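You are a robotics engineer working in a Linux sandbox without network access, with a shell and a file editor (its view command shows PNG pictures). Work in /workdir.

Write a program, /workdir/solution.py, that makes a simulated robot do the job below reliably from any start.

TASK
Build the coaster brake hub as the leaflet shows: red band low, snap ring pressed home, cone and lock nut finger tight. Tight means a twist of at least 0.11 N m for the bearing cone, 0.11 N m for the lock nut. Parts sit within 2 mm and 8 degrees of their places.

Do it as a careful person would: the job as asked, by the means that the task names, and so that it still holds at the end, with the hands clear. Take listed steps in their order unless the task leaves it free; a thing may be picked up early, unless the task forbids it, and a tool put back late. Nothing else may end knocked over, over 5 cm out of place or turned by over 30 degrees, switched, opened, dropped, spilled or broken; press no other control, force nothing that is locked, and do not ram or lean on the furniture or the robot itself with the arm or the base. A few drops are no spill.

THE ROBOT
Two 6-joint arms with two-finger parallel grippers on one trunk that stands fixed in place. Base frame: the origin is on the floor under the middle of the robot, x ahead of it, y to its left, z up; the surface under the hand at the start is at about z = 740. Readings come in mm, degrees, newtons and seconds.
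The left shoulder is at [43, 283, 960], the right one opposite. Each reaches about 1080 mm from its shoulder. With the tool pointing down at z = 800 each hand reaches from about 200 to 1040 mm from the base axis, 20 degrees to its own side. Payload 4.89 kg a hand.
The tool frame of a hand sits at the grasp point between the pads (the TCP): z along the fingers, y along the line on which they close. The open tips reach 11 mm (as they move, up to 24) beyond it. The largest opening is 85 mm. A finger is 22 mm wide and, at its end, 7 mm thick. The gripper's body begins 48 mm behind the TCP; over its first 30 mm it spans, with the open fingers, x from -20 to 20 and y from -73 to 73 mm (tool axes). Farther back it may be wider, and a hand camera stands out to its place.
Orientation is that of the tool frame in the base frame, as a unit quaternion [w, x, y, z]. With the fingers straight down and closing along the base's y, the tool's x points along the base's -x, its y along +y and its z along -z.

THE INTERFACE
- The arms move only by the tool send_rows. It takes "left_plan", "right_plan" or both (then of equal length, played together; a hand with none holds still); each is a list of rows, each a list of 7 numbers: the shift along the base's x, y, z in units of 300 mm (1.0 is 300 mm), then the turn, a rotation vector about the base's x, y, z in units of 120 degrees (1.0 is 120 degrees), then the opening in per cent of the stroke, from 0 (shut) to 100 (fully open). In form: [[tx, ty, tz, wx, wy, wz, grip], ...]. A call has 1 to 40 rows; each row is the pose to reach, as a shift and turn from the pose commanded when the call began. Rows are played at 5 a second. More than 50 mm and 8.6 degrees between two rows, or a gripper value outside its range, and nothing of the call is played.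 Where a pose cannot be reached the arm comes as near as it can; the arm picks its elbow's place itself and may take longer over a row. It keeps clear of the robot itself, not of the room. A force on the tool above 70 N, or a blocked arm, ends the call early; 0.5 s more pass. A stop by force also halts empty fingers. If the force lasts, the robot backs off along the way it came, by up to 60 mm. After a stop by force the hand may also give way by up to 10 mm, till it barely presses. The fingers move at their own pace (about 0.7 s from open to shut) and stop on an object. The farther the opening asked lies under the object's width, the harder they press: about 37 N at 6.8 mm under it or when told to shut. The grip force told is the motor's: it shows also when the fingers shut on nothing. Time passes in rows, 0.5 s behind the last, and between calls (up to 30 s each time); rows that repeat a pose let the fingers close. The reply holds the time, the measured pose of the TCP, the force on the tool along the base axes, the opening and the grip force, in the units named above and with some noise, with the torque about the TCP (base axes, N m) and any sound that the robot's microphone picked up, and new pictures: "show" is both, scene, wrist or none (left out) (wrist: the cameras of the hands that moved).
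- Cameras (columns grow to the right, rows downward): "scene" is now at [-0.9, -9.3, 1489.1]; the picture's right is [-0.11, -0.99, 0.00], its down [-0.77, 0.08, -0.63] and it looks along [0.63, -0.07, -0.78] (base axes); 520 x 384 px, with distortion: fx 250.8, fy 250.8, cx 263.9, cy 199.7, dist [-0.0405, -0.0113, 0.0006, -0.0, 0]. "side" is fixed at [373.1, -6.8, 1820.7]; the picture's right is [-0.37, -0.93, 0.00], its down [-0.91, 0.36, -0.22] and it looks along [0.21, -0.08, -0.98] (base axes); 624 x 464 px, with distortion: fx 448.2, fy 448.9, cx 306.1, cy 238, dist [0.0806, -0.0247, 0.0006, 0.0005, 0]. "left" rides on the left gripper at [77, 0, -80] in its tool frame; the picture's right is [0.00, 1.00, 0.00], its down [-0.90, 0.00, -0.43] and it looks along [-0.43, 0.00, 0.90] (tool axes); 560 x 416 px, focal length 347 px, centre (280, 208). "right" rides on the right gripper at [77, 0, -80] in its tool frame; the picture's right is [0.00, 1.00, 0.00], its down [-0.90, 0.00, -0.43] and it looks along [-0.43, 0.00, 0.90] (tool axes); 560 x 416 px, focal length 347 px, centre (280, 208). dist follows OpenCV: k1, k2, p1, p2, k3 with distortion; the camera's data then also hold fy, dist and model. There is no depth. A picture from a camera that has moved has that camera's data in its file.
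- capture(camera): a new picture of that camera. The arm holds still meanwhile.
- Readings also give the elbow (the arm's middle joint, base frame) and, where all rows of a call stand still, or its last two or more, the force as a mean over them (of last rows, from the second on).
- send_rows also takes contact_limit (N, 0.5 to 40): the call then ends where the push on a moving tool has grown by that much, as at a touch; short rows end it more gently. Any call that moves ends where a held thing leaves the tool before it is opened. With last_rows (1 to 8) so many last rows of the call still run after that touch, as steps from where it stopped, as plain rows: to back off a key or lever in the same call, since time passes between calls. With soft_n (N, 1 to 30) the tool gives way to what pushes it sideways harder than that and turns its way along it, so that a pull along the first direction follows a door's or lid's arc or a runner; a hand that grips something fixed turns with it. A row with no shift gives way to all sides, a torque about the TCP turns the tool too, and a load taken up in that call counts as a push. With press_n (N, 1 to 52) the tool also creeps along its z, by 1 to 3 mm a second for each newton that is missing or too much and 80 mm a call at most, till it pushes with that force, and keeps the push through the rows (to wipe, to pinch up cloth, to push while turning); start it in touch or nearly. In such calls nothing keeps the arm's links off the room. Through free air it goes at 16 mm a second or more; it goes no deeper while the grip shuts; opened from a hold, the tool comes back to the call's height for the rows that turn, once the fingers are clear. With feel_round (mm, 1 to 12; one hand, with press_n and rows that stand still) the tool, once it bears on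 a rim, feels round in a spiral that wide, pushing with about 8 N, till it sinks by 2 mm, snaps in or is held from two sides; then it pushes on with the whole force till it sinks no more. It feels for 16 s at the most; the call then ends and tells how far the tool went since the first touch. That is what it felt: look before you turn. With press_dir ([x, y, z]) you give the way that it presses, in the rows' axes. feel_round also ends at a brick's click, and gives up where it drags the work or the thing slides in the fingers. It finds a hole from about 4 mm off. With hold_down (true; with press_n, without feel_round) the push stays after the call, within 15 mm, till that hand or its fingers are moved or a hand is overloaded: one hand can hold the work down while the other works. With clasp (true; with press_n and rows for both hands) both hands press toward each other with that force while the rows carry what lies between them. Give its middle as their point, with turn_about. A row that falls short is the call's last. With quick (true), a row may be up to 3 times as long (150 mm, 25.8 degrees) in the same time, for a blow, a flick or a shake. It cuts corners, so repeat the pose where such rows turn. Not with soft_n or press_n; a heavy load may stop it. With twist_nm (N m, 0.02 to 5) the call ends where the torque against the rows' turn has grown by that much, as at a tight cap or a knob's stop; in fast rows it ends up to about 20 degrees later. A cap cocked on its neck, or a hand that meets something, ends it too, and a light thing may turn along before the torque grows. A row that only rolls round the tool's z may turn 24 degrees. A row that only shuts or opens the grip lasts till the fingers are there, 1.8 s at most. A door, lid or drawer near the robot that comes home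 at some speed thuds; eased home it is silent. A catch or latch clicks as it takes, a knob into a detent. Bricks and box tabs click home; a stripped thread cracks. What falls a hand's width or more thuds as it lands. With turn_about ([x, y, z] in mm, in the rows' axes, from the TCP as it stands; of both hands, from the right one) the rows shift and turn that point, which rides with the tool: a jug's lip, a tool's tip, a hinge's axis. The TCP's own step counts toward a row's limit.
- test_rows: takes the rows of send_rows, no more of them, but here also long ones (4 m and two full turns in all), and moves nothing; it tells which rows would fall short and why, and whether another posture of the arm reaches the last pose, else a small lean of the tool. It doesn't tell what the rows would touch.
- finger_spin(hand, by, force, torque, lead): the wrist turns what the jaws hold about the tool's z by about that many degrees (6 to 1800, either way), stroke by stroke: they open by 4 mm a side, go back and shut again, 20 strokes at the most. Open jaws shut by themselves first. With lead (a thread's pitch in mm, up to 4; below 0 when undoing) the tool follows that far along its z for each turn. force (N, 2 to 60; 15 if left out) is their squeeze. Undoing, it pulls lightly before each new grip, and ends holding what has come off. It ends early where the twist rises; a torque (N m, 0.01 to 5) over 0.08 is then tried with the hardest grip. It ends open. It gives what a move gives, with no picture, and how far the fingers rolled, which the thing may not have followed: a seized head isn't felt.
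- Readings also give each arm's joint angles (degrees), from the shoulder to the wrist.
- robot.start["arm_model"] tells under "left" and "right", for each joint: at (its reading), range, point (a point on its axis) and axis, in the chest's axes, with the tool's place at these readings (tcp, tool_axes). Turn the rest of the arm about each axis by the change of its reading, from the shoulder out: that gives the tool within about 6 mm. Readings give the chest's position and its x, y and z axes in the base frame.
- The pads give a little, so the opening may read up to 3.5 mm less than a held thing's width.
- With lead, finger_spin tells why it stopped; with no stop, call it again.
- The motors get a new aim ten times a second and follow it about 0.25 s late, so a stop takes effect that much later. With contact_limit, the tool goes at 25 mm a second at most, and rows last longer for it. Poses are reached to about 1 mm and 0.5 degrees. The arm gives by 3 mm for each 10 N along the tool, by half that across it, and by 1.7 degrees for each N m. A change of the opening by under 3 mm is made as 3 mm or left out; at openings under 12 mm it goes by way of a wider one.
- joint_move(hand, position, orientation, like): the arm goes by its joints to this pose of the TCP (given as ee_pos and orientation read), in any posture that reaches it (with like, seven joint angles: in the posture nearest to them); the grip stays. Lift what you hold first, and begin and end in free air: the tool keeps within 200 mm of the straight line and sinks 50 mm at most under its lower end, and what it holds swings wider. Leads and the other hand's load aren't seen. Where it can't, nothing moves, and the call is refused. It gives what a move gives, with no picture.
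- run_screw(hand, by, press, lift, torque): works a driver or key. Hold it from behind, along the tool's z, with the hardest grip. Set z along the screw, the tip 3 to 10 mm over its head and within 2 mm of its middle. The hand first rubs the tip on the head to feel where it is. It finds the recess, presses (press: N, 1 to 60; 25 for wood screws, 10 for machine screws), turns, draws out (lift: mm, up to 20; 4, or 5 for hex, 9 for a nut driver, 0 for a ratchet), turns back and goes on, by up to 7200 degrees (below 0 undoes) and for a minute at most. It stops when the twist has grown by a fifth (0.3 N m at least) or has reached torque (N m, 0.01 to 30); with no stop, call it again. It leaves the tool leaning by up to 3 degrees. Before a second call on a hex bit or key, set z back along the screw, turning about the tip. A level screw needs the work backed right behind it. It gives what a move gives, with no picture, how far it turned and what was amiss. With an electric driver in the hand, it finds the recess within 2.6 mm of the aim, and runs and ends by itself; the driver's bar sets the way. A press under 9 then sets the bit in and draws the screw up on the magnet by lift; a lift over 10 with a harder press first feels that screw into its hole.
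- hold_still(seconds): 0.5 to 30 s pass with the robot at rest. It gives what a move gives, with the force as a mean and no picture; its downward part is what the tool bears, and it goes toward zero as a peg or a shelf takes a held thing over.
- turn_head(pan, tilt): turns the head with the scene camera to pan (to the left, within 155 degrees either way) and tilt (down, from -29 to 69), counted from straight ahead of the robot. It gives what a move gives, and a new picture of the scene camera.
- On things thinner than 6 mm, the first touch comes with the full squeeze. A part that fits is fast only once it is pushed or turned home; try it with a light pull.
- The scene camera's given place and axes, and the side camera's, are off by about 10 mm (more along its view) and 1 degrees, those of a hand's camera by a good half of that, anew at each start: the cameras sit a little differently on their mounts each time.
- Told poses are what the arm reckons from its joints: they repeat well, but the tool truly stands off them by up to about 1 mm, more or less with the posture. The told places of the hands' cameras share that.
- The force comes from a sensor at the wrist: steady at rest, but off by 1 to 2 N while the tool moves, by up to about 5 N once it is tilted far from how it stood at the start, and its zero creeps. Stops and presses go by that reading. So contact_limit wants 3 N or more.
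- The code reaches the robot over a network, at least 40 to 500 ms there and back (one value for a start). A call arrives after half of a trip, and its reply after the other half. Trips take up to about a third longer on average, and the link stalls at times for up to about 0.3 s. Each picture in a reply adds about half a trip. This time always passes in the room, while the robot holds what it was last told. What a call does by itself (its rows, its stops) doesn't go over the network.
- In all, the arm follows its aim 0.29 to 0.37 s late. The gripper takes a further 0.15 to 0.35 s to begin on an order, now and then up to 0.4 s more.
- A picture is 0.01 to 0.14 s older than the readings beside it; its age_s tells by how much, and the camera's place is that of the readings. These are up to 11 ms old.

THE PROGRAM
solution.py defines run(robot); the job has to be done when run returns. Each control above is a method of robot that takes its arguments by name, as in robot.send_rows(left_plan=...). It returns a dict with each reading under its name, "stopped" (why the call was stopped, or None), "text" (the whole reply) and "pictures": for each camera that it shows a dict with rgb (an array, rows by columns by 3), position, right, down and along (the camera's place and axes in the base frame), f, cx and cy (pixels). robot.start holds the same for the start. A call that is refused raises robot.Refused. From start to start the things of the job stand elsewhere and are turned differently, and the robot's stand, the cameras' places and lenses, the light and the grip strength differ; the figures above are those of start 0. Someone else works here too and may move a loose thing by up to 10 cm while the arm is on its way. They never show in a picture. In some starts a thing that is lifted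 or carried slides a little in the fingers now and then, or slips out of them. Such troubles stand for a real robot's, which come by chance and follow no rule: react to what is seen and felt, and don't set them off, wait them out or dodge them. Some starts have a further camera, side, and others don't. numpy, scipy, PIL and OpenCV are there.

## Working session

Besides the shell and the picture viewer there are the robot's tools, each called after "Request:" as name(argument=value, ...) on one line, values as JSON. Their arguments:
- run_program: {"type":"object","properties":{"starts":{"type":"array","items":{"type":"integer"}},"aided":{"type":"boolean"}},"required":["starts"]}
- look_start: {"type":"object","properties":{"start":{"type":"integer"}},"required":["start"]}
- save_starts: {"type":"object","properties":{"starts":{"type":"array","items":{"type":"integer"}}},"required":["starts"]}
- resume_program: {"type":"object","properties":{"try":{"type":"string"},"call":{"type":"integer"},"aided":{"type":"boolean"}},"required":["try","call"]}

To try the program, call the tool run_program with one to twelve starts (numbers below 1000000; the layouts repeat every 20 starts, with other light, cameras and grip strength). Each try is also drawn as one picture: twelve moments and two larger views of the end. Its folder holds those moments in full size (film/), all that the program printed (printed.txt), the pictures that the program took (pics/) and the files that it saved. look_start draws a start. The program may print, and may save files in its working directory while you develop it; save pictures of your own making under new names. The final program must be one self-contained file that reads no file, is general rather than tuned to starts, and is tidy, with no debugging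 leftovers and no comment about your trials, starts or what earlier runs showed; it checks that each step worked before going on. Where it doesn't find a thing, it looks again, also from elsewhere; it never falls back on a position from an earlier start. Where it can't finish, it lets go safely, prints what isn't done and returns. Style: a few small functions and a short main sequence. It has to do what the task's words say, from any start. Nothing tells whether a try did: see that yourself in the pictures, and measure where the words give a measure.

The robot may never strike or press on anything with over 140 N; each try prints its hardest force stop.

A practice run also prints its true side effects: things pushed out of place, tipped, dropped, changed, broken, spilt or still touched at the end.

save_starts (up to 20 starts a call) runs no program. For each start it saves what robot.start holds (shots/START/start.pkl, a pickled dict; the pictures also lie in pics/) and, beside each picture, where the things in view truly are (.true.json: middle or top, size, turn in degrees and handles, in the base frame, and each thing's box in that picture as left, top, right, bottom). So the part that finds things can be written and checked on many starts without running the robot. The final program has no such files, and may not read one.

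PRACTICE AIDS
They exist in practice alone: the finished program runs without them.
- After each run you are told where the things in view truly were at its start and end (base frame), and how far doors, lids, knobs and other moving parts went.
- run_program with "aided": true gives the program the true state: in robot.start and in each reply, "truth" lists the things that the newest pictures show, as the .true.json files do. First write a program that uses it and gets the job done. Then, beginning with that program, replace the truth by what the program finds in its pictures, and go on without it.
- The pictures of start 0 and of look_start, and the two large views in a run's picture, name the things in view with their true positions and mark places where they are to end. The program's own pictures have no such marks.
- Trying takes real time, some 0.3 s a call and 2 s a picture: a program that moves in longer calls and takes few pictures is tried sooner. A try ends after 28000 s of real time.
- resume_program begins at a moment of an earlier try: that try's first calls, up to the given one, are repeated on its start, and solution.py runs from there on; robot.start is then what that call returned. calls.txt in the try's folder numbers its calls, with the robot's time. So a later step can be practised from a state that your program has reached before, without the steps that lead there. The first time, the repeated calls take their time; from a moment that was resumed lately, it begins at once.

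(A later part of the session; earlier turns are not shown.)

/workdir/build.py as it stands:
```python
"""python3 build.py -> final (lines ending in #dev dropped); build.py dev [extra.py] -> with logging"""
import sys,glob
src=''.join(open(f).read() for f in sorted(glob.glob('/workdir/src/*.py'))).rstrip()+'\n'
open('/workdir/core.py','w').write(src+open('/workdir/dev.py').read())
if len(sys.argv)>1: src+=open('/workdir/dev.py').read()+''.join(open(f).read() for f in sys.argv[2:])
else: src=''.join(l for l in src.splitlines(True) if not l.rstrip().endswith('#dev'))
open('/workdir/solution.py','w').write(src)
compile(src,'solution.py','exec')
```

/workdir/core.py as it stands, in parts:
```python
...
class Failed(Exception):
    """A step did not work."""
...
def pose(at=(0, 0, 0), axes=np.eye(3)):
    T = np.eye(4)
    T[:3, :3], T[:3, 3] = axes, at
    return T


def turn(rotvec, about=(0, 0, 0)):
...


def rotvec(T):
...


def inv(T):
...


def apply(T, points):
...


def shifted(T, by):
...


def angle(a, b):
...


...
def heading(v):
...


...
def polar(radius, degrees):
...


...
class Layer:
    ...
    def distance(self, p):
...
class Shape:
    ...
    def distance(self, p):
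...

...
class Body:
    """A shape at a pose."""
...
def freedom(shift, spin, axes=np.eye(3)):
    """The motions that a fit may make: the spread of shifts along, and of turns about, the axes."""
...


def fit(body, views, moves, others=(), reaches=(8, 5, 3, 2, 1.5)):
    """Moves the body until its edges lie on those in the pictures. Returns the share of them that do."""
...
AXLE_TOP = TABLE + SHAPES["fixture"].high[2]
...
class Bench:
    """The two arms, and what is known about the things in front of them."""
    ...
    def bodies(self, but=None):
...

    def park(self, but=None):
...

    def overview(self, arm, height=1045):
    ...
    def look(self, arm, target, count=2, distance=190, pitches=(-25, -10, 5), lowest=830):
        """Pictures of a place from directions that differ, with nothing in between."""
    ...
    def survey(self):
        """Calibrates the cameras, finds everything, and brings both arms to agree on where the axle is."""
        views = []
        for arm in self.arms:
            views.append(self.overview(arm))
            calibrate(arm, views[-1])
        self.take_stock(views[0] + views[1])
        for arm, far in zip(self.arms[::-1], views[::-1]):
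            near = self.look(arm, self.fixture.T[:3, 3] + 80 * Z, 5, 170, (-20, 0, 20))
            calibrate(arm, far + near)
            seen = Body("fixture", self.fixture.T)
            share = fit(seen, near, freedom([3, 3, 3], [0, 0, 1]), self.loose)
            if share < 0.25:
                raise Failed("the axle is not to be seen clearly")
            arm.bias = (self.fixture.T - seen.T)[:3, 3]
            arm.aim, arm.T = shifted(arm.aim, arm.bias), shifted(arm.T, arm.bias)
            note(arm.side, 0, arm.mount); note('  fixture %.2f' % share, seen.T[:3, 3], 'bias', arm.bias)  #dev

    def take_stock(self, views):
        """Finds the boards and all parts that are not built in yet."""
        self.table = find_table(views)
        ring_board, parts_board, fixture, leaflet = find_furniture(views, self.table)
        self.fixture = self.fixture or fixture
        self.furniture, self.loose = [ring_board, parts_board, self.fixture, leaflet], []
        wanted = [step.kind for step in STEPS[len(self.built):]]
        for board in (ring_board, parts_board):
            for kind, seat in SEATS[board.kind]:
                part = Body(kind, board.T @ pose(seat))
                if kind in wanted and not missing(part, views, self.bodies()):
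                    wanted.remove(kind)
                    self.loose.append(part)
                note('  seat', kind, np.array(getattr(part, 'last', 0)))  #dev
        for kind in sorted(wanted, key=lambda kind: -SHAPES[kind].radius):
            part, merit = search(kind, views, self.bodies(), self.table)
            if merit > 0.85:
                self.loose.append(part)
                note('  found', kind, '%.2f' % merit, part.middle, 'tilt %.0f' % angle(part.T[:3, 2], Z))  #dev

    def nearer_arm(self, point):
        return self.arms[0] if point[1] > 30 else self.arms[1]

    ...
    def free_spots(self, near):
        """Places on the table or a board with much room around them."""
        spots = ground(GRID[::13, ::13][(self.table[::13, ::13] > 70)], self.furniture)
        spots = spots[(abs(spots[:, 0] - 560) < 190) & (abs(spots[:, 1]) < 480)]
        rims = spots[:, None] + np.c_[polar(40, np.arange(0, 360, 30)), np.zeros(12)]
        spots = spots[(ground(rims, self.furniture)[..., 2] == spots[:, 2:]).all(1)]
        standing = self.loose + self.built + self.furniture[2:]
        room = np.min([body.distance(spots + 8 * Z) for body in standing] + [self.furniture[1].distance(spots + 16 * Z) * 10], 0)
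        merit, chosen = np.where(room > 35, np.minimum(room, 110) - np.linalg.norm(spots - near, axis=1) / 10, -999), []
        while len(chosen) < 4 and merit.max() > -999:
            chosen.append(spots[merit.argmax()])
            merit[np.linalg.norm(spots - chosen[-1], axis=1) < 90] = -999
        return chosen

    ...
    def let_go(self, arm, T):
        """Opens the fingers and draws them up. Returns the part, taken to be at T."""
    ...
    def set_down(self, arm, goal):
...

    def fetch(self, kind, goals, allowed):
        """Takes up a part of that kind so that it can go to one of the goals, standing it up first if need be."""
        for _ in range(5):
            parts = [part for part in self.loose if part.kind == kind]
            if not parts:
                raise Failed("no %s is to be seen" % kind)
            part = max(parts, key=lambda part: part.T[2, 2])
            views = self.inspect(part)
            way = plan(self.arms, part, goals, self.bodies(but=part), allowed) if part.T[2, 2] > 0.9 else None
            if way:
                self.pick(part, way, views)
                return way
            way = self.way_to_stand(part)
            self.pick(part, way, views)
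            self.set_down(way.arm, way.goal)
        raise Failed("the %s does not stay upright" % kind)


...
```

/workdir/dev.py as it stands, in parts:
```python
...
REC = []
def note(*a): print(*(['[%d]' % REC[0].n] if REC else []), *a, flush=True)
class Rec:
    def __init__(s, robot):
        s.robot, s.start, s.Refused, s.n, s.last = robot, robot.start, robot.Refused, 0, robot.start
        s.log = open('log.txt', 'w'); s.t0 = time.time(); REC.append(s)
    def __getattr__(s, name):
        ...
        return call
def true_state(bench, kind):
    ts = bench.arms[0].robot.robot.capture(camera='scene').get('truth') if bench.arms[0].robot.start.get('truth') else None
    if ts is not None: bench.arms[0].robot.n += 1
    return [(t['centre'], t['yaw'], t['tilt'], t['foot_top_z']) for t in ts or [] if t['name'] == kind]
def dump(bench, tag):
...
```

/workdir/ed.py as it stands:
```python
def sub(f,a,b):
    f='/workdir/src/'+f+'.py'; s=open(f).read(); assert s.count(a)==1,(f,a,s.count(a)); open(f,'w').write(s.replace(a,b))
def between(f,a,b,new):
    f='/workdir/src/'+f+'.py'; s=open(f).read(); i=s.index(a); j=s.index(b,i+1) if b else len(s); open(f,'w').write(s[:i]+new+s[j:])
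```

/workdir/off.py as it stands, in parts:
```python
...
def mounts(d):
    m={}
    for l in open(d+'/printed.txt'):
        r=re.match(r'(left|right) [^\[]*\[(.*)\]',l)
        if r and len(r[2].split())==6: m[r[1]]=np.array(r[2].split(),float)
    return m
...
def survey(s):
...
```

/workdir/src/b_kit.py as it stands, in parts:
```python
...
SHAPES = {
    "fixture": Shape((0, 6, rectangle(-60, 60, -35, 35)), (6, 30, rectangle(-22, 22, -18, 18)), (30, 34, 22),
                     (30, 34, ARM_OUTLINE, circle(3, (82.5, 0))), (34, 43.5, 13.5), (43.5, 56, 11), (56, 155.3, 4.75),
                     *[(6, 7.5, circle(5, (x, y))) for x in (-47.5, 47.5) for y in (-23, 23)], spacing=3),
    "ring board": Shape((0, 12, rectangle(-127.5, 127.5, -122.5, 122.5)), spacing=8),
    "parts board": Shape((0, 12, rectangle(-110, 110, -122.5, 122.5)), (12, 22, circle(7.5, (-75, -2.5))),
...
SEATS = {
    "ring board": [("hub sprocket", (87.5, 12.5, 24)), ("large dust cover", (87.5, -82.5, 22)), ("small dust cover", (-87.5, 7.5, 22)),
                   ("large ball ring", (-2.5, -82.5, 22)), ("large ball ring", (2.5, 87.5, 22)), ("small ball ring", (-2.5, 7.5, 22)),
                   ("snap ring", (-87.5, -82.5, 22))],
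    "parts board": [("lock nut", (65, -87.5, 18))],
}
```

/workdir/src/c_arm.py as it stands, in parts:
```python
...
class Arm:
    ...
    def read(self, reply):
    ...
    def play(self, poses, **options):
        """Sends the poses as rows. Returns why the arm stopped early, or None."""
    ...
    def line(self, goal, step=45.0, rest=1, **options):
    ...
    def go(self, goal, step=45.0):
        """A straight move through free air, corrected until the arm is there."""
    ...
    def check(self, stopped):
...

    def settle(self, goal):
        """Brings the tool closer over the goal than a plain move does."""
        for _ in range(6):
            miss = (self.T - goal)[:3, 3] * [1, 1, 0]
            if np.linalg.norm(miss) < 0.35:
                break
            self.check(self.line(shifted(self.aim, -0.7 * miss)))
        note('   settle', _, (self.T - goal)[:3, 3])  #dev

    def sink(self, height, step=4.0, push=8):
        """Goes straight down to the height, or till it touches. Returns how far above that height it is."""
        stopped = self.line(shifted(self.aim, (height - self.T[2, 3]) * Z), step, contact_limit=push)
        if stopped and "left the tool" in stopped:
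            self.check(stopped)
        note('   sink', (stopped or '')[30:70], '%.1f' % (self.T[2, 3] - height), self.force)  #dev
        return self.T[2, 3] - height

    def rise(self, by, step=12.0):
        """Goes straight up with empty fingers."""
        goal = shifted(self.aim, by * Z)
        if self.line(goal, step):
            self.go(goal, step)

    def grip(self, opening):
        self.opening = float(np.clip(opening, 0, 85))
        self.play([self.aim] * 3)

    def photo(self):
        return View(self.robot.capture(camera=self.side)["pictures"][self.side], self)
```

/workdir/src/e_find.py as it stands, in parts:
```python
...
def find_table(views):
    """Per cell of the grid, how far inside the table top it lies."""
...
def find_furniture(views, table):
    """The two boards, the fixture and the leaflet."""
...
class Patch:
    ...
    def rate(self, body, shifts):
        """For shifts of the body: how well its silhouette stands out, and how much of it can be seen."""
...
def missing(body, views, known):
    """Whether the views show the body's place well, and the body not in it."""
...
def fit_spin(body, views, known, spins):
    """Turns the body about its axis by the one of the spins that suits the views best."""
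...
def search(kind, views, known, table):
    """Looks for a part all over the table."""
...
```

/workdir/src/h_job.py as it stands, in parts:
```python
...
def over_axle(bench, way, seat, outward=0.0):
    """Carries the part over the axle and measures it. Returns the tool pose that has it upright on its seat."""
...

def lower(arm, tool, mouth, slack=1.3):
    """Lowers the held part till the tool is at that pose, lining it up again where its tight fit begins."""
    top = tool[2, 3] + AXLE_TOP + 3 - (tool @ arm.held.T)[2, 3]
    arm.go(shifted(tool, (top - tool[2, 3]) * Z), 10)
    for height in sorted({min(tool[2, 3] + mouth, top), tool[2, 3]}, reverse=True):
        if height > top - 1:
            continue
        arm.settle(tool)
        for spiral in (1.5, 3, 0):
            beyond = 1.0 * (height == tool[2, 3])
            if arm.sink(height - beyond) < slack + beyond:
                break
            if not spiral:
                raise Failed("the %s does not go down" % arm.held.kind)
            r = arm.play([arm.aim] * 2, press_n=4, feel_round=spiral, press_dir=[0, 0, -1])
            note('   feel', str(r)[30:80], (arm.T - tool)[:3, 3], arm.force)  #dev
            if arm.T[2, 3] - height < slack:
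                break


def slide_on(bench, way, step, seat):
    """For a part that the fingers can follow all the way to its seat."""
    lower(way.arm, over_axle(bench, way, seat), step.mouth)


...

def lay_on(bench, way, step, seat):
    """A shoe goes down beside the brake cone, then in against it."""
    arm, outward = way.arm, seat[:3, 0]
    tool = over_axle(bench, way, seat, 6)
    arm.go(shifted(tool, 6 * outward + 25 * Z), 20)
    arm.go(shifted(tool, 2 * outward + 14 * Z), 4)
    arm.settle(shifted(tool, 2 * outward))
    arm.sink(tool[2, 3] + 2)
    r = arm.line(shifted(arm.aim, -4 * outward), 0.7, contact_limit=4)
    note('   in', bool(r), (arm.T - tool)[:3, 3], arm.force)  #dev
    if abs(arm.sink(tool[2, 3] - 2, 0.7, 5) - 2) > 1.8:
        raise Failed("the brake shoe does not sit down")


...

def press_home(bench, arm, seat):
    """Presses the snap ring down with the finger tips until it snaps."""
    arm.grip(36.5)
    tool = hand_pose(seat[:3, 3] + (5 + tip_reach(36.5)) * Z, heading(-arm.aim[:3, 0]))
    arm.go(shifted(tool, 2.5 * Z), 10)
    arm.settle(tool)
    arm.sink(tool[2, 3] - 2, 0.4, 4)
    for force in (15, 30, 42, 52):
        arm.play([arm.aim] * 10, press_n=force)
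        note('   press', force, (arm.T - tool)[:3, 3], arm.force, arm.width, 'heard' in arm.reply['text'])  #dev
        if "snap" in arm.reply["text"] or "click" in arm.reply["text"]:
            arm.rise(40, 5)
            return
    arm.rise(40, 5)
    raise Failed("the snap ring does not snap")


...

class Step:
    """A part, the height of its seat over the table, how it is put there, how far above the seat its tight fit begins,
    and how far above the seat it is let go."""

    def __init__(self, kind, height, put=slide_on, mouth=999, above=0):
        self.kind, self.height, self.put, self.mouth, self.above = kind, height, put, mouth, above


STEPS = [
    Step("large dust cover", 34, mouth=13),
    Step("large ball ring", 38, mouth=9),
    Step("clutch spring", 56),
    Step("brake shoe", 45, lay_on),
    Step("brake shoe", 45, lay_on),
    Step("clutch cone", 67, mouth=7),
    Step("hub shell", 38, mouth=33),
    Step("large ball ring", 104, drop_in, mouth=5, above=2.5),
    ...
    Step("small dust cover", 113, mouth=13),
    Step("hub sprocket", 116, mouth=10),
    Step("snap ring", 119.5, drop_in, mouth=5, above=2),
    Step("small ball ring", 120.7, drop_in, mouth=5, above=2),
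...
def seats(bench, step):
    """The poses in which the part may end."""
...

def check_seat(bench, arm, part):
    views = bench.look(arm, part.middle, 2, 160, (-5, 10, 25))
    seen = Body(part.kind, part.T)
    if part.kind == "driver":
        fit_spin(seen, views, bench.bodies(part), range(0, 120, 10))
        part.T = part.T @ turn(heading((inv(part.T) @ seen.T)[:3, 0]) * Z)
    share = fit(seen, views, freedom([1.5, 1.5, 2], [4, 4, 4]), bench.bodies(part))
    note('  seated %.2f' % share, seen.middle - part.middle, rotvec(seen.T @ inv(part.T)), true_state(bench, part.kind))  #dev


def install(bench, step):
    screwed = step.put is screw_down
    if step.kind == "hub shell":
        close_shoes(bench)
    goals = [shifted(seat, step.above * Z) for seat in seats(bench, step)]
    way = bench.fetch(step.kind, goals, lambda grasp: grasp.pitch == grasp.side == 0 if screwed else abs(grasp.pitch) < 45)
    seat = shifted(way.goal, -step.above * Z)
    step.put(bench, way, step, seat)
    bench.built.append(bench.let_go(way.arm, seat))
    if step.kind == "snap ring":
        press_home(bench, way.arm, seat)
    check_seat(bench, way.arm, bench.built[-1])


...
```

View /workdir/v/m.png

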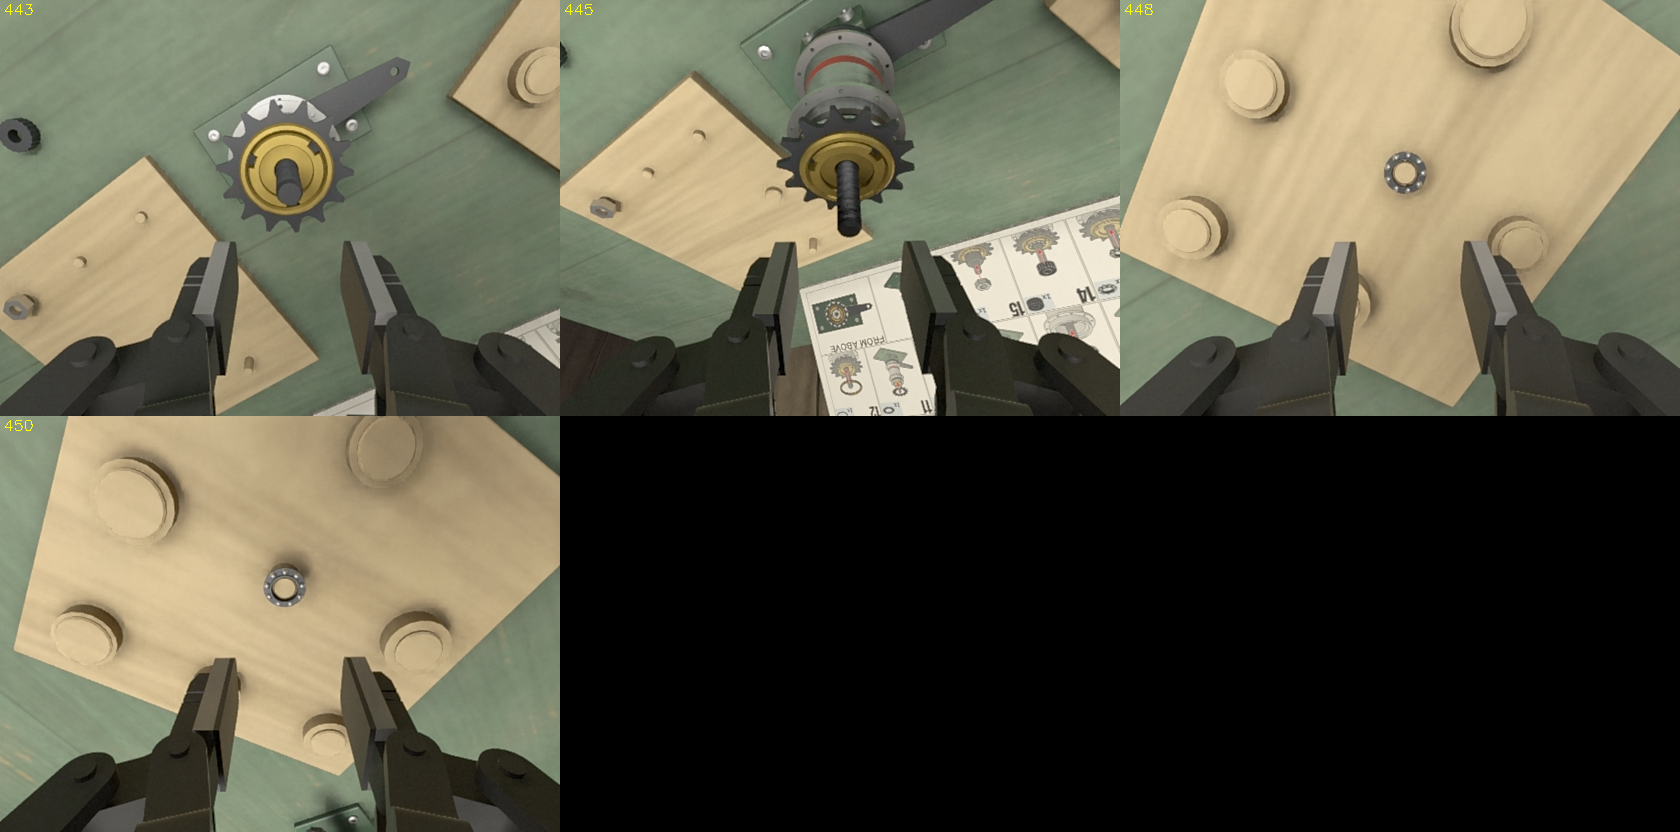

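```bash
cd /workdir && python3 - <<'E'
from ed import *
s=open('dev.py').read()
s=s.replace("def note(*a): print(*(['[%d]' % REC[0].n] if REC else []), *a, flush=True)","def note(*a): print(*(['[%d]' % REC[0].n] if REC else []), *a, flush=True, file=REC[0].notes if REC else None)")
s=s.replace("s.log = open('log.txt', 'w');","s.log = open('log.txt', 'w'); s.notes = open('notes.txt', 'w');")
open('dev.py','w').write(s)
s=open('off.py').read()
s=s.replace("for l in open(d+'/printed.txt'):\n        r=re.match(r'(left|right)","for l in open(d+('/notes.txt' if os.path.exists(d+'/notes.txt') else '/printed.txt')):\n        r=re.match(r'(?:\\[\\d+\\] )?(left|right)")
open('off.py','w').write(s)

between('c_arm','    def settle(self','    def rise(','''    def settle(self, goal):
        """Brings the tool closer over the goal than a plain move does."""
        for near_enough in (0.35, 0.45, 0.5, 0.55, 0.6, 0.7, 0.8):
            miss = (self.T - goal)[:3, 3] * [1, 1, 0]
            if np.linalg.norm(miss) < near_enough:
                break
            self.check(self.line(shifted(self.aim, -0.6 * miss)))
        note('   settle', near_enough, (self.T - goal)[:3, 3])  #dev

    def sink(self, height, step=4.0, push=8):
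        """Goes straight down to the height, or till it touches. Returns how far above that height it is."""
        stopped = self.line(shifted(self.aim, (height - self.T[2, 3]) * Z), step, contact_limit=push)
        if stopped and "left the tool" in stopped:
            self.check(stopped)
        note('   sink', (stopped or '')[30:60], '%.1f' % (self.T[2, 3] - height), self.force)  #dev
        return self.T[2, 3] - height

    def wiggle(self, centre):
        """Slides the held part about on the rim that it bears on, until it sinks in. Returns whether it has."""
        rim = self.T[2, 3]
        for radius, way in [(0.9, a) for a in range(0, 360, 60)] + [(1.8, a) for a in range(0, 360, 36)]:
            self.check(self.line(pose((*(centre[:2, 3] + polar(radius, way)), rim - 1.8), centre[:3, :3]), rest=2))
            note('     wiggle', radius, way, (self.T - centre)[:2, 3], '%.1f' % (self.T[2, 3] - rim), self.force)  #dev
            if self.T[2, 3] < rim - 0.9:
                return True
        return False

''')
sub('c_arm','''    def photo(self):''','''    def holds(self):
        """Whether the fingers still bear on the part that they took."""
        return self.held is not None and self.width > self.opening + 3

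    def photo(self):''')

between('g_bench','    def take_stock(','    def nearer_arm(','''    def take_stock(self, views):
        """Finds all parts that are not built in yet."""
        self.loose, wanted = [], [step.kind for step in STEPS[len(self.built):]]
        for board in self.furniture[:2]:
            for kind, seat in SEATS[board.kind]:
                part = Body(kind, board.T @ pose(seat))
                if kind in wanted and not missing(part, views, self.bodies()):
                    wanted.remove(kind)
                    self.loose.append(part)
                note('  seat', kind, np.array(getattr(part, 'last', 0)))  #dev
        for kind in sorted(wanted, key=lambda kind: -SHAPES[kind].radius):
            part, merit = search(kind, views, self.bodies(), self.table)
            if merit > 0.85:
                self.loose.append(part)
            note('  found', kind, '%.2f' % merit, *((part.middle, 'tilt %.0f' % angle(part.T[:3, 2], Z)) if part else ()))  #dev

''')
sub('g_bench','''        self.take_stock(views[0] + views[1])
''','''        self.table = find_table(views[0] + views[1])
        self.furniture = find_furniture(views[0] + views[1], self.table)
        self.fixture = self.furniture[2]
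        self.take_stock(views[0] + views[1])
''')
sub('g_bench','''standing = self.loose + self.built + self.furniture[2:]
        room = np.min([body.distance(spots + 8 * Z) for body in standing] + [self.furniture[1].distance(spots + 16 * Z) * 10], 0)''',
'''pegs = [Body(kind, self.furniture[1].T @ pose((*layer.loops[0].mean(0), 12)))
                for kind in ["lock nut"] for layer in self.furniture[1].shape.layers[1:]]
        room = np.min([body.distance(spots) for body in self.bodies(but=self.furniture[1]) + pegs], 0)''')
sub('g_bench','''pegs = [Body(kind, self.furniture[1].T @ pose((*layer.loops[0].mean(0), 12)))
                for kind in ["lock nut"] for layer in self.furniture[1].shape.layers[1:]]
        room = np.min([body.distance(spots) for body in self.bodies(but=self.furniture[1]) + pegs], 0)''',
'''board = self.furniture[1]
        room = np.min([body.distance(spots) for body in self.bodies(but=board)]
                      + [peg.distance(apply(inv(board.T), spots)) for peg in board.shape.layers[1:]], 0)''')
sub('g_bench','''    def fetch(self''','''    def put_aside(self, arm):
        """Lifts the held part clear and stands it on a free spot."""
        arm.check(arm.line(shifted(arm.aim, max(AXLE_TOP + 10 - (arm.aim @ arm.held.T)[2, 3], 5) * Z), 6, contact_limit=25))
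        goals = np.array([pose(spot) @ turn(a * Z) for spot in self.free_spots(arm.aim[:3, 3]) for a in range(0, 360, 30)])
        if not len(goals):
            raise Failed("there is no room to put the %s down" % arm.held.kind)
        self.set_down(arm, goals[rate(arm, pose(2 * Z) @ goals @ inv(arm.held.T), self.bodies(), arm.width, 2).argmax()])

    def fetch(self''')

between('h_job','def lower(','def lay_on(','''def lower(arm, tool, mouth):
    """Lowers the held part till the tool is at that pose, lining it up again where its tight fit begins."""
    top = tool[2, 3] + AXLE_TOP + 3 - (tool @ arm.held.T)[2, 3]
    arm.go(shifted(tool, (top - tool[2, 3]) * Z), 10)
    for height in [tool[2, 3] + mouth] * bool(tool[2, 3] + mouth < top) + [tool[2, 3] - 1]:
        arm.settle(tool)
        for attempt in range(4):
            if arm.sink(height) < 2.6:
                break
            if attempt == 3:
                raise Failed("the %s does not go down" % arm.held.kind)
            if not arm.wiggle(tool):
                arm.play([arm.aim] * 2, press_n=4, feel_round=3, press_dir=[0, 0, -1])
                note('   feel', str(arm.reply['stopped'])[30:80], (arm.T - tool)[:3, 3], arm.force)  #dev
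            if arm.T[2, 3] < height + 1:
                break


def probe(arm, tool):  #dev
    here, ends = arm.aim, []  #dev
    for d in (X, -X, Y, -Y):  #dev
        arm.line(shifted(here, 2.2 * d), 1.2, rest=2); ends.append((arm.T - tool)[:2, 3])  #dev
    arm.line(here)  #dev
    note('   probe', arm.held.kind, 'centre', np.array([ends[0][0] + ends[1][0], ends[2][1] + ends[3][1]]) / 2, 'play', np.array([ends[0][0] - ends[1][0], ends[2][1] - ends[3][1]]))  #dev


def slide_on(bench, way, step, seat):
    """For a part that the fingers can follow all the way to its seat."""
    lower(way.arm, over_axle(bench, way, seat), step.mouth)


def drop_in(bench, way, step, seat):
    """For a ring whose seat lies in a cup: it is let go in the cup's mouth."""
    arm = way.arm
    tool = shifted(over_axle(bench, way, seat), step.above * Z)
    arm.go(shifted(tool, (arm.aim[2, 3] - tool[2, 3]) * Z), 10)
    arm.sink(tool[2, 3] + step.mouth)
    arm.settle(tool)
    free = arm.force[2]
    gap = arm.sink(tool[2, 3], 0.7, 4)
    if (gap > 1.2 or gap > 0.6 and arm.force[2] > free + 1.2) and not arm.wiggle(tool):
        raise Failed("the %s does not go down" % step.kind)


''')
between('h_job','def probe(','def slide_on(','')
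between('h_job','def check_seat(',None,'''def find_on_axle(bench, arm, part):
    """Looks for the part on its seat and on the axle above it. Returns it as seen, or None, and whether it is seated."""
    others, trials = bench.bodies(but=part), []
    views = bench.look(arm, part.middle, 2, 160, (-5, 10, 25))
    for lift in np.arange(0, AXLE_TOP - part.T[2, 3], 4):
        seen = Body(part.kind, shifted(part.T, lift * Z))
        trials.append((fit(seen, views, freedom([1.5, 1.5, 2], [4, 4, 4]), others) - 0.05 * bool(lift), seen))
        if lift > 6 and trials[0][0] > 0.45:
            break
    share, seen = max(trials, key=lambda trial: trial[0])
    note('  seated %.2f' % share, np.array([t[0] for t in trials[:5]]), seen.middle - part.middle, rotvec(seen.T @ inv(part.T)), true_state(bench, part))  #dev
    if share < 0.3 or missing(seen, views, others):
        return None, False
    return seen, np.linalg.norm(seen.middle - part.middle) < 3.2 and angle(seen.T[:3, 2], Z) < 7


def find_notches(bench):
    """Measures how the driver is turned, which the sprocket's tabs have to match."""
    driver = next(part for part in bench.built if part.kind == "driver")
    views = bench.look(bench.nearer_arm(driver.middle), driver.middle + 20 * Z, 3, 150, (-20, -5, 10))
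    seen = Body(driver.kind, driver.T)
    fit_spin(seen, views, bench.bodies(but=driver), range(0, 120, 8))
    driver.T = driver.T @ turn(heading((inv(driver.T) @ seen.T)[:3, 0]) * Z)


def install(bench, step):
    if step.first:
        step.first(bench)
    goals = [shifted(seat, step.above * Z) for seat in seats(bench, step)]
    way = bench.fetch(step.kind, goals, lambda grasp: grasp.pitch == grasp.side == 0 if step.put is screw_down else abs(grasp.pitch) < 45)
    seat = shifted(way.goal, -step.above * Z)
    step.put(bench, way, step, seat)
    part = bench.let_go(way.arm, seat)
    bench.built.append(part)
    if step.kind == "snap ring":
        press_home(bench, way.arm, seat)
    if not any(find_on_axle(bench, arm, part)[1] for arm in (way.arm, bench.arms[way.arm is bench.arms[0]])):
        bench.built.remove(part)
        raise Failed("the %s is not on its seat" % step.kind)


def free_hands(bench):
    """Puts down what a hand still holds, and lifts the hands."""
    for arm in bench.arms:
        arm.play([arm.aim] * 3)
        if arm.holds():
            bench.put_aside(arm)
        arm.held = None
        if arm.aim[2, 3] < 1000:
            arm.grip(arm.width + 6)
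            arm.rise(45, 6)


def recover(bench):
    """Frees the hands and finds everything anew."""
    free_hands(bench)
    bench.take_stock(bench.overview(bench.arms[0]) + bench.overview(bench.arms[1]))


def run(robot):
    robot = Rec(robot)  #dev
    bench = Bench(robot)
    bench.survey()
    finish(bench)


def finish(bench):
    troubles = 0
    while len(bench.built) < len(STEPS) and troubles < 4:
        step = STEPS[len(bench.built)]
        dump(bench, '%02d' % len(bench.built)); note('STEP', len(bench.built), step.kind, 't=%.0f' % max(a.reply['time_s'] for a in bench.arms))  #dev
        try:
            install(bench, step)
        except Failed as trouble:
            print("Trouble:", trouble)
            note("TROUBLE", trouble)  #dev
            troubles += 1
            recover(bench)
    bench.park()
''')
between('h_job','class Step:','STEPS = [','''class Step:
    """A part, the height of its seat over the table, how it is put there, how far above the seat its tight fit begins,
    how far above the seat it is let go, and what has to be done first."""

    def __init__(self, kind, height, put=slide_on, mouth=999, above=0, first=None):
        self.kind, self.height, self.put, self.mouth, self.above, self.first = kind, height, put, mouth, above, first


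''')
s=open('src/h_job.py').read()
i=s.index('def find_notches('); j=s.index('def install(')
fn=s[i:j]; s=s[:i]+s[j:]; s=s.replace('def press_home(',fn+'def press_home(')
s=s.replace('Step("hub shell", 38, mouth=33)','Step("hub shell", 38, mouth=33, first=close_shoes)').replace('Step("hub sprocket", 116, mouth=10)','Step("hub sprocket", 116, mouth=10, first=find_notches)')
s=s.replace('Step("snap ring", 119.5, drop_in, mouth=5, above=2)','Step("snap ring", 119.5, drop_in, mouth=5, above=2.3)')
open('src/h_job.py','w').write(s)
s=open('dev.py').read()
s=s.replace("def true_state(bench, kind):","def true_state(bench, part):").replace("if t['name'] == kind]","if t['name'] == part.kind and np.linalg.norm(t['centre'] - part.middle) < 60]")
open('dev.py','w').write(s)
E
python3 build.py dev; sed -n '/^def fit_spin/,/^def search/p' src/e_find.py; cat > mem.sh <<'E'
for i in $(seq 1 60); do ps -eo rss,cmd | grep robot_link | grep -v grep | awk '{s+=$1; if($1>m)m=$1} END {print NR, s/1000, m/1000}'; sleep 30; done
E
(bash mem.sh > /tmp/mem.txt 2>&1 &)
```

```text
def fit_spin(body, views, known, spins):
    """Turns the body about its axis by the one of the spins that suits the views best."""
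    trials = [Body(body.kind, body.T @ turn(spin * Z)) for spin in spins]
    shares = [fit(trial, views, freedom([0.5, 0.5, 0.5], [0, 0, 4], body.T[:3, :3]), known, (3, 2, 1.5)) for trial in trials]
    note('   spins', np.array(shares), np.array([heading(t.T[:3, 0]) for t in trials]).round())  #dev
    body.T = trials[np.argmax(shares)].T


def search(kind, views, known, table):
```

Request:
run_program(starts=[0,3,5,7,11,12,14,15], aided=true)

```text
start 0: the program ran to its end; ended at 1907 s after 769 calls; force stops 0; side effects: none; picture: runs/024_start0/film.png
truly, at the start (base frame, mm): large dust cover middle [503.0, 60.0, 764.0], turned -88.0 degrees; large ball ring middle [499.0, 150.0, 765.0], turned -88.0 degrees; clutch spring middle [462.0, -23.0, 747.0], turned 69.0 degrees; brake shoe middle [674.0, -195.0, 753.0], turned 10.0 degrees; brake shoe middle [780.0, -304.0, 753.0], turned 52.0 degrees; clutch cone middle [755.0, -73.0, 752.0], turned -117.0 degrees; hub shell middle [734.0, -491.0, 775.0], turned -154.0 degrees; large ball ring middle [669.0, 151.0, 765.0], turned -88.0 degrees; driver middle [596.0, -217.0, 760.0], turned -105.0 degrees; small dust cover middle [586.0, 238.0, 763.0], turned -88.0 degrees; hub sprocket middle [598.0, 63.0, 765.0], turned -88.0 degrees; small ball ring middle [589.0, 153.0, 764.0], turned -88.0 degrees; snap ring middle [496.0, 235.0, 764.0], turned -88.0 degrees; bearing cone middle [745.0, -369.0, 745.0], turned -168.0 degrees; lock nut middle [495.0, -512.0, 762.0], turned -83.0 degrees; ring board middle [582.0, 150.0, 753.0], turned -88.0 degrees
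truly, at the end (base frame, mm): large dust cover middle [551.0, -160.0, 776.0], turned -62.0 degrees; large ball ring middle [550.0, -161.0, 781.0], turned -122.0 degrees; clutch spring middle [550.0, -160.0, 803.0], turned -16.0 degrees; brake shoe middle [541.0, -160.0, 798.0], turned 89.0 degrees; brake shoe middle [559.0, -160.0, 798.0], turned -91.0 degrees; clutch cone middle [550.0, -160.0, 819.0], turned -120.0 degrees; hub shell middle [551.0, -161.0, 813.0], turned -125.0 degrees; large ball ring middle [550.0, -161.0, 847.0], turned -104.0 degrees; driver middle [551.0, -160.0, 844.0], turned -74.0 degrees; small dust cover middle [551.0, -161.0, 855.0], turned -135.0 degrees; hub sprocket middle [550.0, -160.0, 858.0], turned -74.0 degrees; small ball ring middle [551.0, -160.0, 863.0], turned -105.0 degrees; snap ring middle [551.0, -160.0, 861.0], turned -123.0 degrees; bearing cone middle [550.0, -160.0, 872.0], turned -149.0 degrees; lock nut middle [550.0, -160.0, 885.0], turned 52.0 degrees; hub parts board middle [573.0, -437.0, 754.0], turned -83.0 degrees
Trouble: the clutch spring does not go down
Trouble: the clutch spring does not go down

start 3: the program ran to its end; ended at 1394 s after 654 calls; force stops 0; side effects: none; picture: runs/024_start3/film.png
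truly, at the start (base frame, mm): large dust cover middle [605.0, 62.0, 764.0], turned -60.0 degrees; large ball ring middle [561.0, 141.0, 765.0], turned -60.0 degrees; clutch spring middle [711.0, -42.0, 747.0], turned 33.0 degrees; brake shoe middle [678.0, -336.0, 765.0], turned 91.0 degrees; brake shoe middle [511.0, -462.0, 753.0], turned 164.0 degrees; clutch cone middle [453.0, -372.0, 752.0], turned 4.0 degrees; hub shell middle [646.0, -77.0, 775.0], turned -49.0 degrees; large ball ring middle [711.0, 220.0, 765.0], turned -60.0 degrees; driver middle [548.0, -214.0, 772.0], turned -28.0 degrees; small dust cover middle [597.0, 259.0, 763.0], turned -60.0 degrees; hub sprocket middle [688.0, 109.0, 765.0], turned -60.0 degrees; small ball ring middle [639.0, 185.0, 764.0], turned -60.0 degrees; snap ring middle [519.0, 214.0, 764.0], turned -60.0 degrees; bearing cone middle [452.0, -284.0, 745.0], turned -15.0 degrees; lock nut middle [563.0, -382.0, 762.0], turned -85.0 degrees; hub parts board middle [644.0, -309.0, 754.0], turned -85.0 degrees
truly, at the end (base frame, mm): large dust cover middle [550.0, -110.0, 776.0], turned -106.0 degrees; large ball ring middle [550.0, -110.0, 781.0], turned -71.0 degrees; clutch spring middle [550.0, -110.0, 803.0], turned 48.0 degrees; brake shoe middle [541.0, -110.0, 798.0], turned 90.0 degrees; brake shoe middle [559.0, -110.0, 798.0], turned -91.0 degrees; clutch cone middle [550.0, -110.0, 819.0], turned 37.0 degrees; hub shell middle [551.0, -110.0, 813.0], turned -48.0 degrees; large ball ring middle [551.0, -110.0, 847.0], turned -76.0 degrees; driver middle [550.0, -111.0, 844.0], turned -19.0 degrees; small dust cover middle [550.0, -110.0, 855.0], turned -89.0 degrees; hub sprocket middle [550.0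, -111.0, 858.0], turned -19.0 degrees; small ball ring middle [396.0, 3.0, 742.0], turned -91.0 degrees; snap ring middle [550.0, -111.0, 861.0], turned -76.0 degrees; bearing cone middle [452.0, -284.0, 745.0], turned -15.0 degrees; lock nut middle [563.0, -382.0, 762.0], turned -85.0 degrees
Trouble: the small ball ring does not go down
Trouble: no small ball ring is to be seen
Trouble: no small ball ring is to be seen
Trouble: no small ball ring is to be seen

start 5: the program ran to its end; ended at 1326 s after 659 calls; force stops 0; side effects: none; picture: runs/024_start5/film.png
truly, at the start (base frame, mm): large dust cover middle [584.0, 175.0, 764.0], turned -73.0 degrees; large ball ring middle [558.0, 261.0, 765.0], turned -73.0 degrees; clutch spring middle [470.0, -129.0, 747.0], turned 146.0 degrees; brake shoe middle [579.0, -187.0, 765.0], turned 149.0 degrees; brake shoe middle [510.0, -225.0, 765.0], turned 111.0 degrees; clutch cone middle [778.0, -273.0, 752.0], turned 30.0 degrees; hub shell middle [625.0, -86.0, 775.0], turned -85.0 degrees; large ball ring middle [722.0, 306.0, 765.0], turned -73.0 degrees; driver middle [677.0, -375.0, 760.0], turned 143.0 degrees; small dust cover middle [619.0, 369.0, 763.0], turned -73.0 degrees; hub sprocket middle [675.0, 203.0, 765.0], turned -73.0 degrees; small ball ring middle [644.0, 287.0, 764.0], turned -73.0 degrees; snap ring middle [533.0, 342.0, 764.0], turned -73.0 degrees; bearing cone middle [331.0, -207.0, 745.0], turned 41.0 degrees; lock nut middle [525.0, -290.0, 762.0], turned -90.0 degrees; ring board middle [638.0, 283.0, 753.0], turned -73.0 degrees
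truly, at the end (base frame, mm): large dust cover middle [550.0, -11.0, 776.0], turned -157.0 degrees; large ball ring middle [551.0, -10.0, 781.0], turned -99.0 degrees; clutch spring middle [550.0, -10.0, 803.0], turned 162.0 degrees; brake shoe middle [559.0, -10.0, 798.0], turned -88.0 degrees; brake shoe middle [541.0, -10.0, 798.0], turned 90.0 degrees; clutch cone middle [550.0, -10.0, 819.0], turned 68.0 degrees; hub shell middle [396.0, 3.0, 775.0], turned -53.0 degrees; large ball ring middle [722.0, 306.0, 765.0], turned -73.0 degrees; driver middle [677.0, -375.0, 760.0], turned 143.0 degrees; small dust cover middle [619.0, 369.0, 763.0], turned -73.0 degrees; hub sprocket middle [675.0, 203.0, 765.0], turned -73.0 degrees; small ball ring middle [644.0, 287.0, 764.0], turned -73.0 degrees; snap ring middle [533.0, 342.0, 764.0], turned -73.0 degrees; bearing cone middle [331.0, -207.0, 745.0], turned 41.0 degrees; lock nut middle [525.0, -290.0, 762.0], turned -90.0 degrees
Trouble: the brake shoe is no longer where it was
Trouble: the right arm does not reach its goal
Trouble: the hub shell does not go down
Trouble: the hub shell does not go down

start 7: the program ran to its end; ended at 2021 s after 863 calls; force stops 1, the hardest at 70 N; side effects: none; picture: runs/024_start7/film.png
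truly, at the start (base frame, mm): large dust cover middle [467.0, -37.0, 764.0], turned -82.0 degrees; large ball ring middle [455.0, 53.0, 765.0], turned -82.0 degrees; clutch spring middle [766.0, -259.0, 747.0], turned 23.0 degrees; brake shoe middle [644.0, -392.0, 765.0], turned -112.0 degrees; brake shoe middle [594.0, -438.0, 765.0], turned -73.0 degrees; clutch cone middle [763.0, -62.0, 752.0], turned 12.0 degrees; hub shell middle [438.0, -377.0, 775.0], turned 16.0 degrees; large ball ring middle [624.0, 70.0, 765.0], turned -82.0 degrees; driver middle [601.0, -517.0, 760.0], turned -98.0 degrees; small dust cover middle [533.0, 149.0, 763.0], turned -82.0 degrees; hub sprocket middle [561.0, -24.0, 765.0], turned -82.0 degrees; small ball ring middle [544.0, 64.0, 764.0], turned -82.0 degrees; snap ring middle [444.0, 137.0, 764.0], turned -82.0 degrees; bearing cone middle [584.0, -157.0, 751.0], turned 35.0 degrees; lock nut middle [555.0, -419.0, 762.0], turned -87.0 degrees; ring board middle [537.0, 61.0, 753.0], turned -82.0 degrees
truly, at the end (base frame, mm): large dust cover middle [549.0, -160.0, 776.0], turned -45.0 degrees; large ball ring middle [549.0, -160.0, 781.0], turned -108.0 degrees; clutch spring middle [550.0, -160.0, 803.0], turned 25.0 degrees; brake shoe middle [559.0, -160.0, 798.0], turned -88.0 degrees; brake shoe middle [540.0, -160.0, 798.0], turned 91.0 degrees; clutch cone middle [550.0, -160.0, 819.0], turned 71.0 degrees; hub shell middle [549.0, -161.0, 813.0], turned 40.0 degrees; large ball ring middle [549.0, -160.0, 847.0], turned -94.0 degrees; driver middle [550.0, -160.0, 844.0], turned -38.0 degrees; small dust cover middle [549.0, -160.0, 855.0], turned -92.0 degrees; hub sprocket middle [550.0, -160.0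, 858.0], turned -38.0 degrees; small ball ring middle [550.0, -160.0, 863.0], turned -107.0 degrees; snap ring middle [550.0, -160.0, 861.0], turned -105.0 degrees; bearing cone middle [550.0, -160.0, 872.0], turned 164.0 degrees; lock nut middle [550.0, -160.0, 884.0], turned 49.0 degrees
Trouble: the hub sprocket does not go down
Trouble: the hub sprocket does not go down

start 11: the program ran to its end; ended at 1955 s after 810 calls; force stops 0; side effects: none; picture: runs/024_start11/film.png
truly, at the start (base frame, mm): large dust cover middle [551.0, 9.0, 764.0], turned -63.0 degrees; large ball ring middle [510.0, 90.0, 765.0], turned -63.0 degrees; clutch spring middle [571.0, -486.0, 759.0], turned -80.0 degrees; brake shoe middle [485.0, -114.0, 753.0], turned 95.0 degrees; brake shoe middle [485.0, -441.0, 753.0], turned -3.0 degrees; clutch cone middle [537.0, -161.0, 752.0], turned -16.0 degrees; hub shell middle [784.0, -142.0, 775.0], turned 146.0 degrees; large ball ring middle [663.0, 163.0, 765.0], turned -63.0 degrees; driver middle [752.0, -219.0, 760.0], turned -171.0 degrees; small dust cover middle [551.0, 206.0, 763.0], turned -63.0 degrees; hub sprocket middle [635.0, 53.0, 765.0], turned -63.0 degrees; small ball ring middle [590.0, 131.0, 764.0], turned -63.0 degrees; snap ring middle [471.0, 165.0, 764.0], turned -63.0 degrees; bearing cone middle [570.0, -352.0, 757.0], turned 9.0 degrees; lock nut middle [535.0, -455.0, 762.0], turned -110.0 degrees; ring board middle [584.0, 125.0, 753.0], turned -63.0 degrees
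truly, at the end (base frame, mm): large dust cover middle [600.0, -160.0, 776.0], turned -30.0 degrees; large ball ring middle [600.0, -160.0, 781.0], turned -92.0 degrees; brake shoe middle [591.0, -160.0, 798.0], turned 89.0 degrees; brake shoe middle [609.0, -159.0, 798.0], turned -87.0 degrees; clutch cone middle [600.0, -160.0, 819.0], turned -103.0 degrees; hub shell middle [601.0, -160.0, 813.0], turned 146.0 degrees; large ball ring middle [600.0, -160.0, 847.0], turned -91.0 degrees; driver middle [600.0, -159.0, 844.0], turned -170.0 degrees; small dust cover middle [600.0, -160.0, 855.0], turned -107.0 degrees; hub sprocket middle [599.0, -159.0, 858.0], turned -50.0 degrees; small ball ring middle [600.0, -159.0, 863.0], turned -91.0 degrees; snap ring middle [600.0, -159.0, 861.0], turned -87.0 degrees; bearing cone middle [600.0, -160.0, 872.0], turned 13.0 degrees; lock nut middle [600.0, -160.0, 886.0], turned -78.0 degrees
Trouble: the brake shoe does not sit down
Trouble: the lock nut is not on its seat
Trouble: no lock nut is to be seen
Trouble: no lock nut is to be seen

start 12: the program ran to its end; ended at 1290 s after 655 calls; force stops 0; side effects: none; picture: runs/024_start12/film.png
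truly, at the start (base frame, mm): large dust cover middle [642.0, 144.0, 764.0], turned -85.0 degrees; large ball ring middle [635.0, 234.0, 765.0], turned -85.0 degrees; clutch spring middle [523.0, -84.0, 747.0], turned 65.0 degrees; brake shoe middle [589.0, -148.0, 753.0], turned 157.0 degrees; brake shoe middle [503.0, -173.0, 753.0], turned -149.0 degrees; clutch cone middle [501.0, -127.0, 752.0], turned 164.0 degrees; hub shell middle [706.0, -238.0, 787.0], turned 78.0 degrees; large ball ring middle [805.0, 243.0, 765.0], turned -85.0 degrees; driver middle [717.0, -10.0, 760.0], turned 157.0 degrees; small dust cover middle [717.0, 326.0, 763.0], turned -85.0 degrees; hub sprocket middle [737.0, 152.0, 765.0], turned -85.0 degrees; small ball ring middle [724.0, 241.0, 764.0], turned -85.0 degrees; snap ring middle [628.0, 319.0, 764.0], turned -85.0 degrees; bearing cone middle [597.0, -239.0, 757.0], turned -56.0 degrees; lock nut middle [575.0, -340.0, 762.0], turned -90.0 degrees; hub parts board middle [662.0, -275.0, 754.0], turned -90.0 degrees
truly, at the end (base frame, mm): large dust cover middle [600.0, -60.0, 776.0], turned -149.0 degrees; large ball ring middle [600.0, -60.0, 781.0], turned -105.0 degrees; clutch spring middle [600.0, -59.0, 803.0], turned -179.0 degrees; brake shoe middle [591.0, -60.0, 798.0], turned 88.0 degrees; brake shoe middle [609.0, -60.0, 798.0], turned -88.0 degrees; clutch cone middle [600.0, -60.0, 819.0], turned -157.0 degrees; hub shell middle [601.0, -60.0, 813.0], turned 94.0 degrees; large ball ring middle [601.0, -60.0, 847.0], turned -119.0 degrees; driver middle [601.0, -60.0, 844.0], turned 154.0 degrees; small dust cover middle [600.0, -59.0, 855.0], turned -121.0 degrees; hub sprocket middle [601.0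, -60.0, 858.0], turned -87.0 degrees; small ball ring middle [725.0, 241.0, 764.0], turned -86.0 degrees; snap ring middle [601.0, -60.0, 861.0], turned -124.0 degrees; bearing cone middle [597.0, -239.0, 757.0], turned -56.0 degrees; lock nut middle [575.0, -340.0, 762.0], turned -90.0 degrees
Trouble: the right arm was stopped: stopped in row 7 (right hand): the held thing left the tool; the commanded pose is now the measured one
Trouble: the right arm was stopped: stopped in row 7 (right hand): the held thing left the tool; the commanded pose is now the measured one
Trouble: the small ball ring is not between the fingers
Trouble: the small ball ring is not between the fingers

start 14: the program ran to its end; ended at 1359 s after 589 calls; force stops 0; side effects: none; picture: runs/024_start14/film.png
truly, at the start (base frame, mm): large dust cover middle [538.0, 215.0, 764.0], turned -117.0 degrees; large ball ring middle [579.0, 295.0, 765.0], turned -117.0 degrees; clutch spring middle [815.0, -3.0, 747.0], turned 79.0 degrees; brake shoe middle [589.0, -135.0, 753.0], turned -24.0 degrees; brake shoe middle [578.0, -263.0, 765.0], turned -102.0 degrees; clutch cone middle [886.0, -168.0, 752.0], turned 102.0 degrees; hub shell middle [733.0, -439.0, 787.0], turned -114.0 degrees; large ball ring middle [728.0, 212.0, 765.0], turned -117.0 degrees; driver middle [816.0, -103.0, 760.0], turned 118.0 degrees; small dust cover middle [698.0, 329.0, 763.0], turned -117.0 degrees; hub sprocket middle [622.0, 171.0, 765.0], turned -117.0 degrees; small ball ring middle [659.0, 253.0, 764.0], turned -117.0 degrees; snap ring middle [618.0, 370.0, 764.0], turned -117.0 degrees; bearing cone middle [779.0, -239.0, 757.0], turned -92.0 degrees; lock nut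 middle [571.0, -382.0, 762.0], turned -97.0 degrees; ring board middle [651.0, 255.0, 753.0], turned -117.0 degrees
truly, at the end (base frame, mm): large dust cover middle [650.0, -60.0, 776.0], turned -179.0 degrees; large ball ring middle [651.0, -60.0, 781.0], turned -121.0 degrees; clutch spring middle [649.0, -60.0, 803.0], turned 156.0 degrees; brake shoe middle [659.0, -60.0, 798.0], turned -89.0 degrees; brake shoe middle [641.0, -60.0, 798.0], turned 88.0 degrees; clutch cone middle [650.0, -60.0, 819.0], turned -169.0 degrees; hub shell middle [651.0, -60.0, 813.0], turned -84.0 degrees; large ball ring middle [650.0, -60.0, 847.0], turned -147.0 degrees; driver middle [651.0, -60.0, 844.0], turned 121.0 degrees; small dust cover middle [651.0, -60.0, 855.0], turned -147.0 degrees; hub sprocket middle [650.0, -60.0, 858.0], turned -119.0 degrees; small ball ring middle [650.0, -60.0, 863.0], turned -157.0 degrees; snap ring middle [651.0, -60.0, 861.0], turned -148.0 degrees; bearing cone middle [650.0, -60.0, 872.0], turned -78.0 degrees; lock nut middle [650.0, -60.0, 884.0], turned 135.0 degrees
Trouble: the small ball ring is not between the fingers

start 15: the program ran to its end; ended at 987 s after 504 calls; force stops 0; side effects: none; picture: runs/024_start15/film.png
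truly, at the start (base frame, mm): large dust cover middle [586.0, 120.0, 764.0], turned -80.0 degrees; large ball ring middle [569.0, 208.0, 765.0], turned -80.0 degrees; clutch spring middle [656.0, -382.0, 747.0], turned 35.0 degrees; brake shoe middle [939.0, 57.0, 753.0], turned 55.0 degrees; brake shoe middle [659.0, -173.0, 765.0], turned -137.0 degrees; clutch cone middle [605.0, -249.0, 752.0], turned 122.0 degrees; hub shell middle [731.0, -372.0, 775.0], turned -160.0 degrees; large ball ring middle [738.0, 234.0, 765.0], turned -80.0 degrees; driver middle [906.0, -88.0, 760.0], turned -15.0 degrees; small dust cover middle [643.0, 308.0, 763.0], turned -80.0 degrees; hub sprocket middle [679.0, 137.0, 765.0], turned -80.0 degrees; small ball ring middle [658.0, 225.0, 764.0], turned -80.0 degrees; snap ring middle [554.0, 292.0, 764.0], turned -80.0 degrees; bearing cone middle [879.0, 46.0, 745.0], turned -129.0 degrees; lock nut middle [675.0, -290.0, 762.0], turned -90.0 degrees; ring board middle [651.0, 221.0, 753.0], turned -80.0 degrees
truly, at the end (base frame, mm): large dust cover middle [700.0, -11.0, 776.0], turned -171.0 degrees; large ball ring middle [701.0, -11.0, 781.0], turned -60.0 degrees; clutch spring middle [701.0, -11.0, 803.0], turned 130.0 degrees; brake shoe middle [691.0, -10.0, 798.0], turned 90.0 degrees; brake shoe middle [709.0, -11.0, 798.0], turned -91.0 degrees; clutch cone middle [700.0, -11.0, 819.0], turned 108.0 degrees; hub shell middle [701.0, -11.0, 813.0], turned -143.0 degrees; large ball ring middle [735.0, 184.0, 755.0], turned 16.0 degrees; driver middle [906.0, -88.0, 760.0], turned -15.0 degrees; small dust cover middle [643.0, 308.0, 763.0], turned -80.0 degrees; hub sprocket middle [679.0, 137.0, 765.0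], turned -77.0 degrees; small ball ring middle [658.0, 225.0, 764.0], turned -80.0 degrees; snap ring middle [554.0, 292.0, 764.0], turned -80.0 degrees; bearing cone middle [879.0, 46.0, 745.0], turned -129.0 degrees; lock nut middle [675.0, -290.0, 762.0], turned -90.0 degrees
Trouble: the left arm was stopped: stopped in row 9 (left hand): the held thing left the tool; the commanded pose is now the measured one
Trouble: no large ball ring is to be seen
Trouble: no large ball ring is to be seen
Trouble: no large ball ring is to be seen
```

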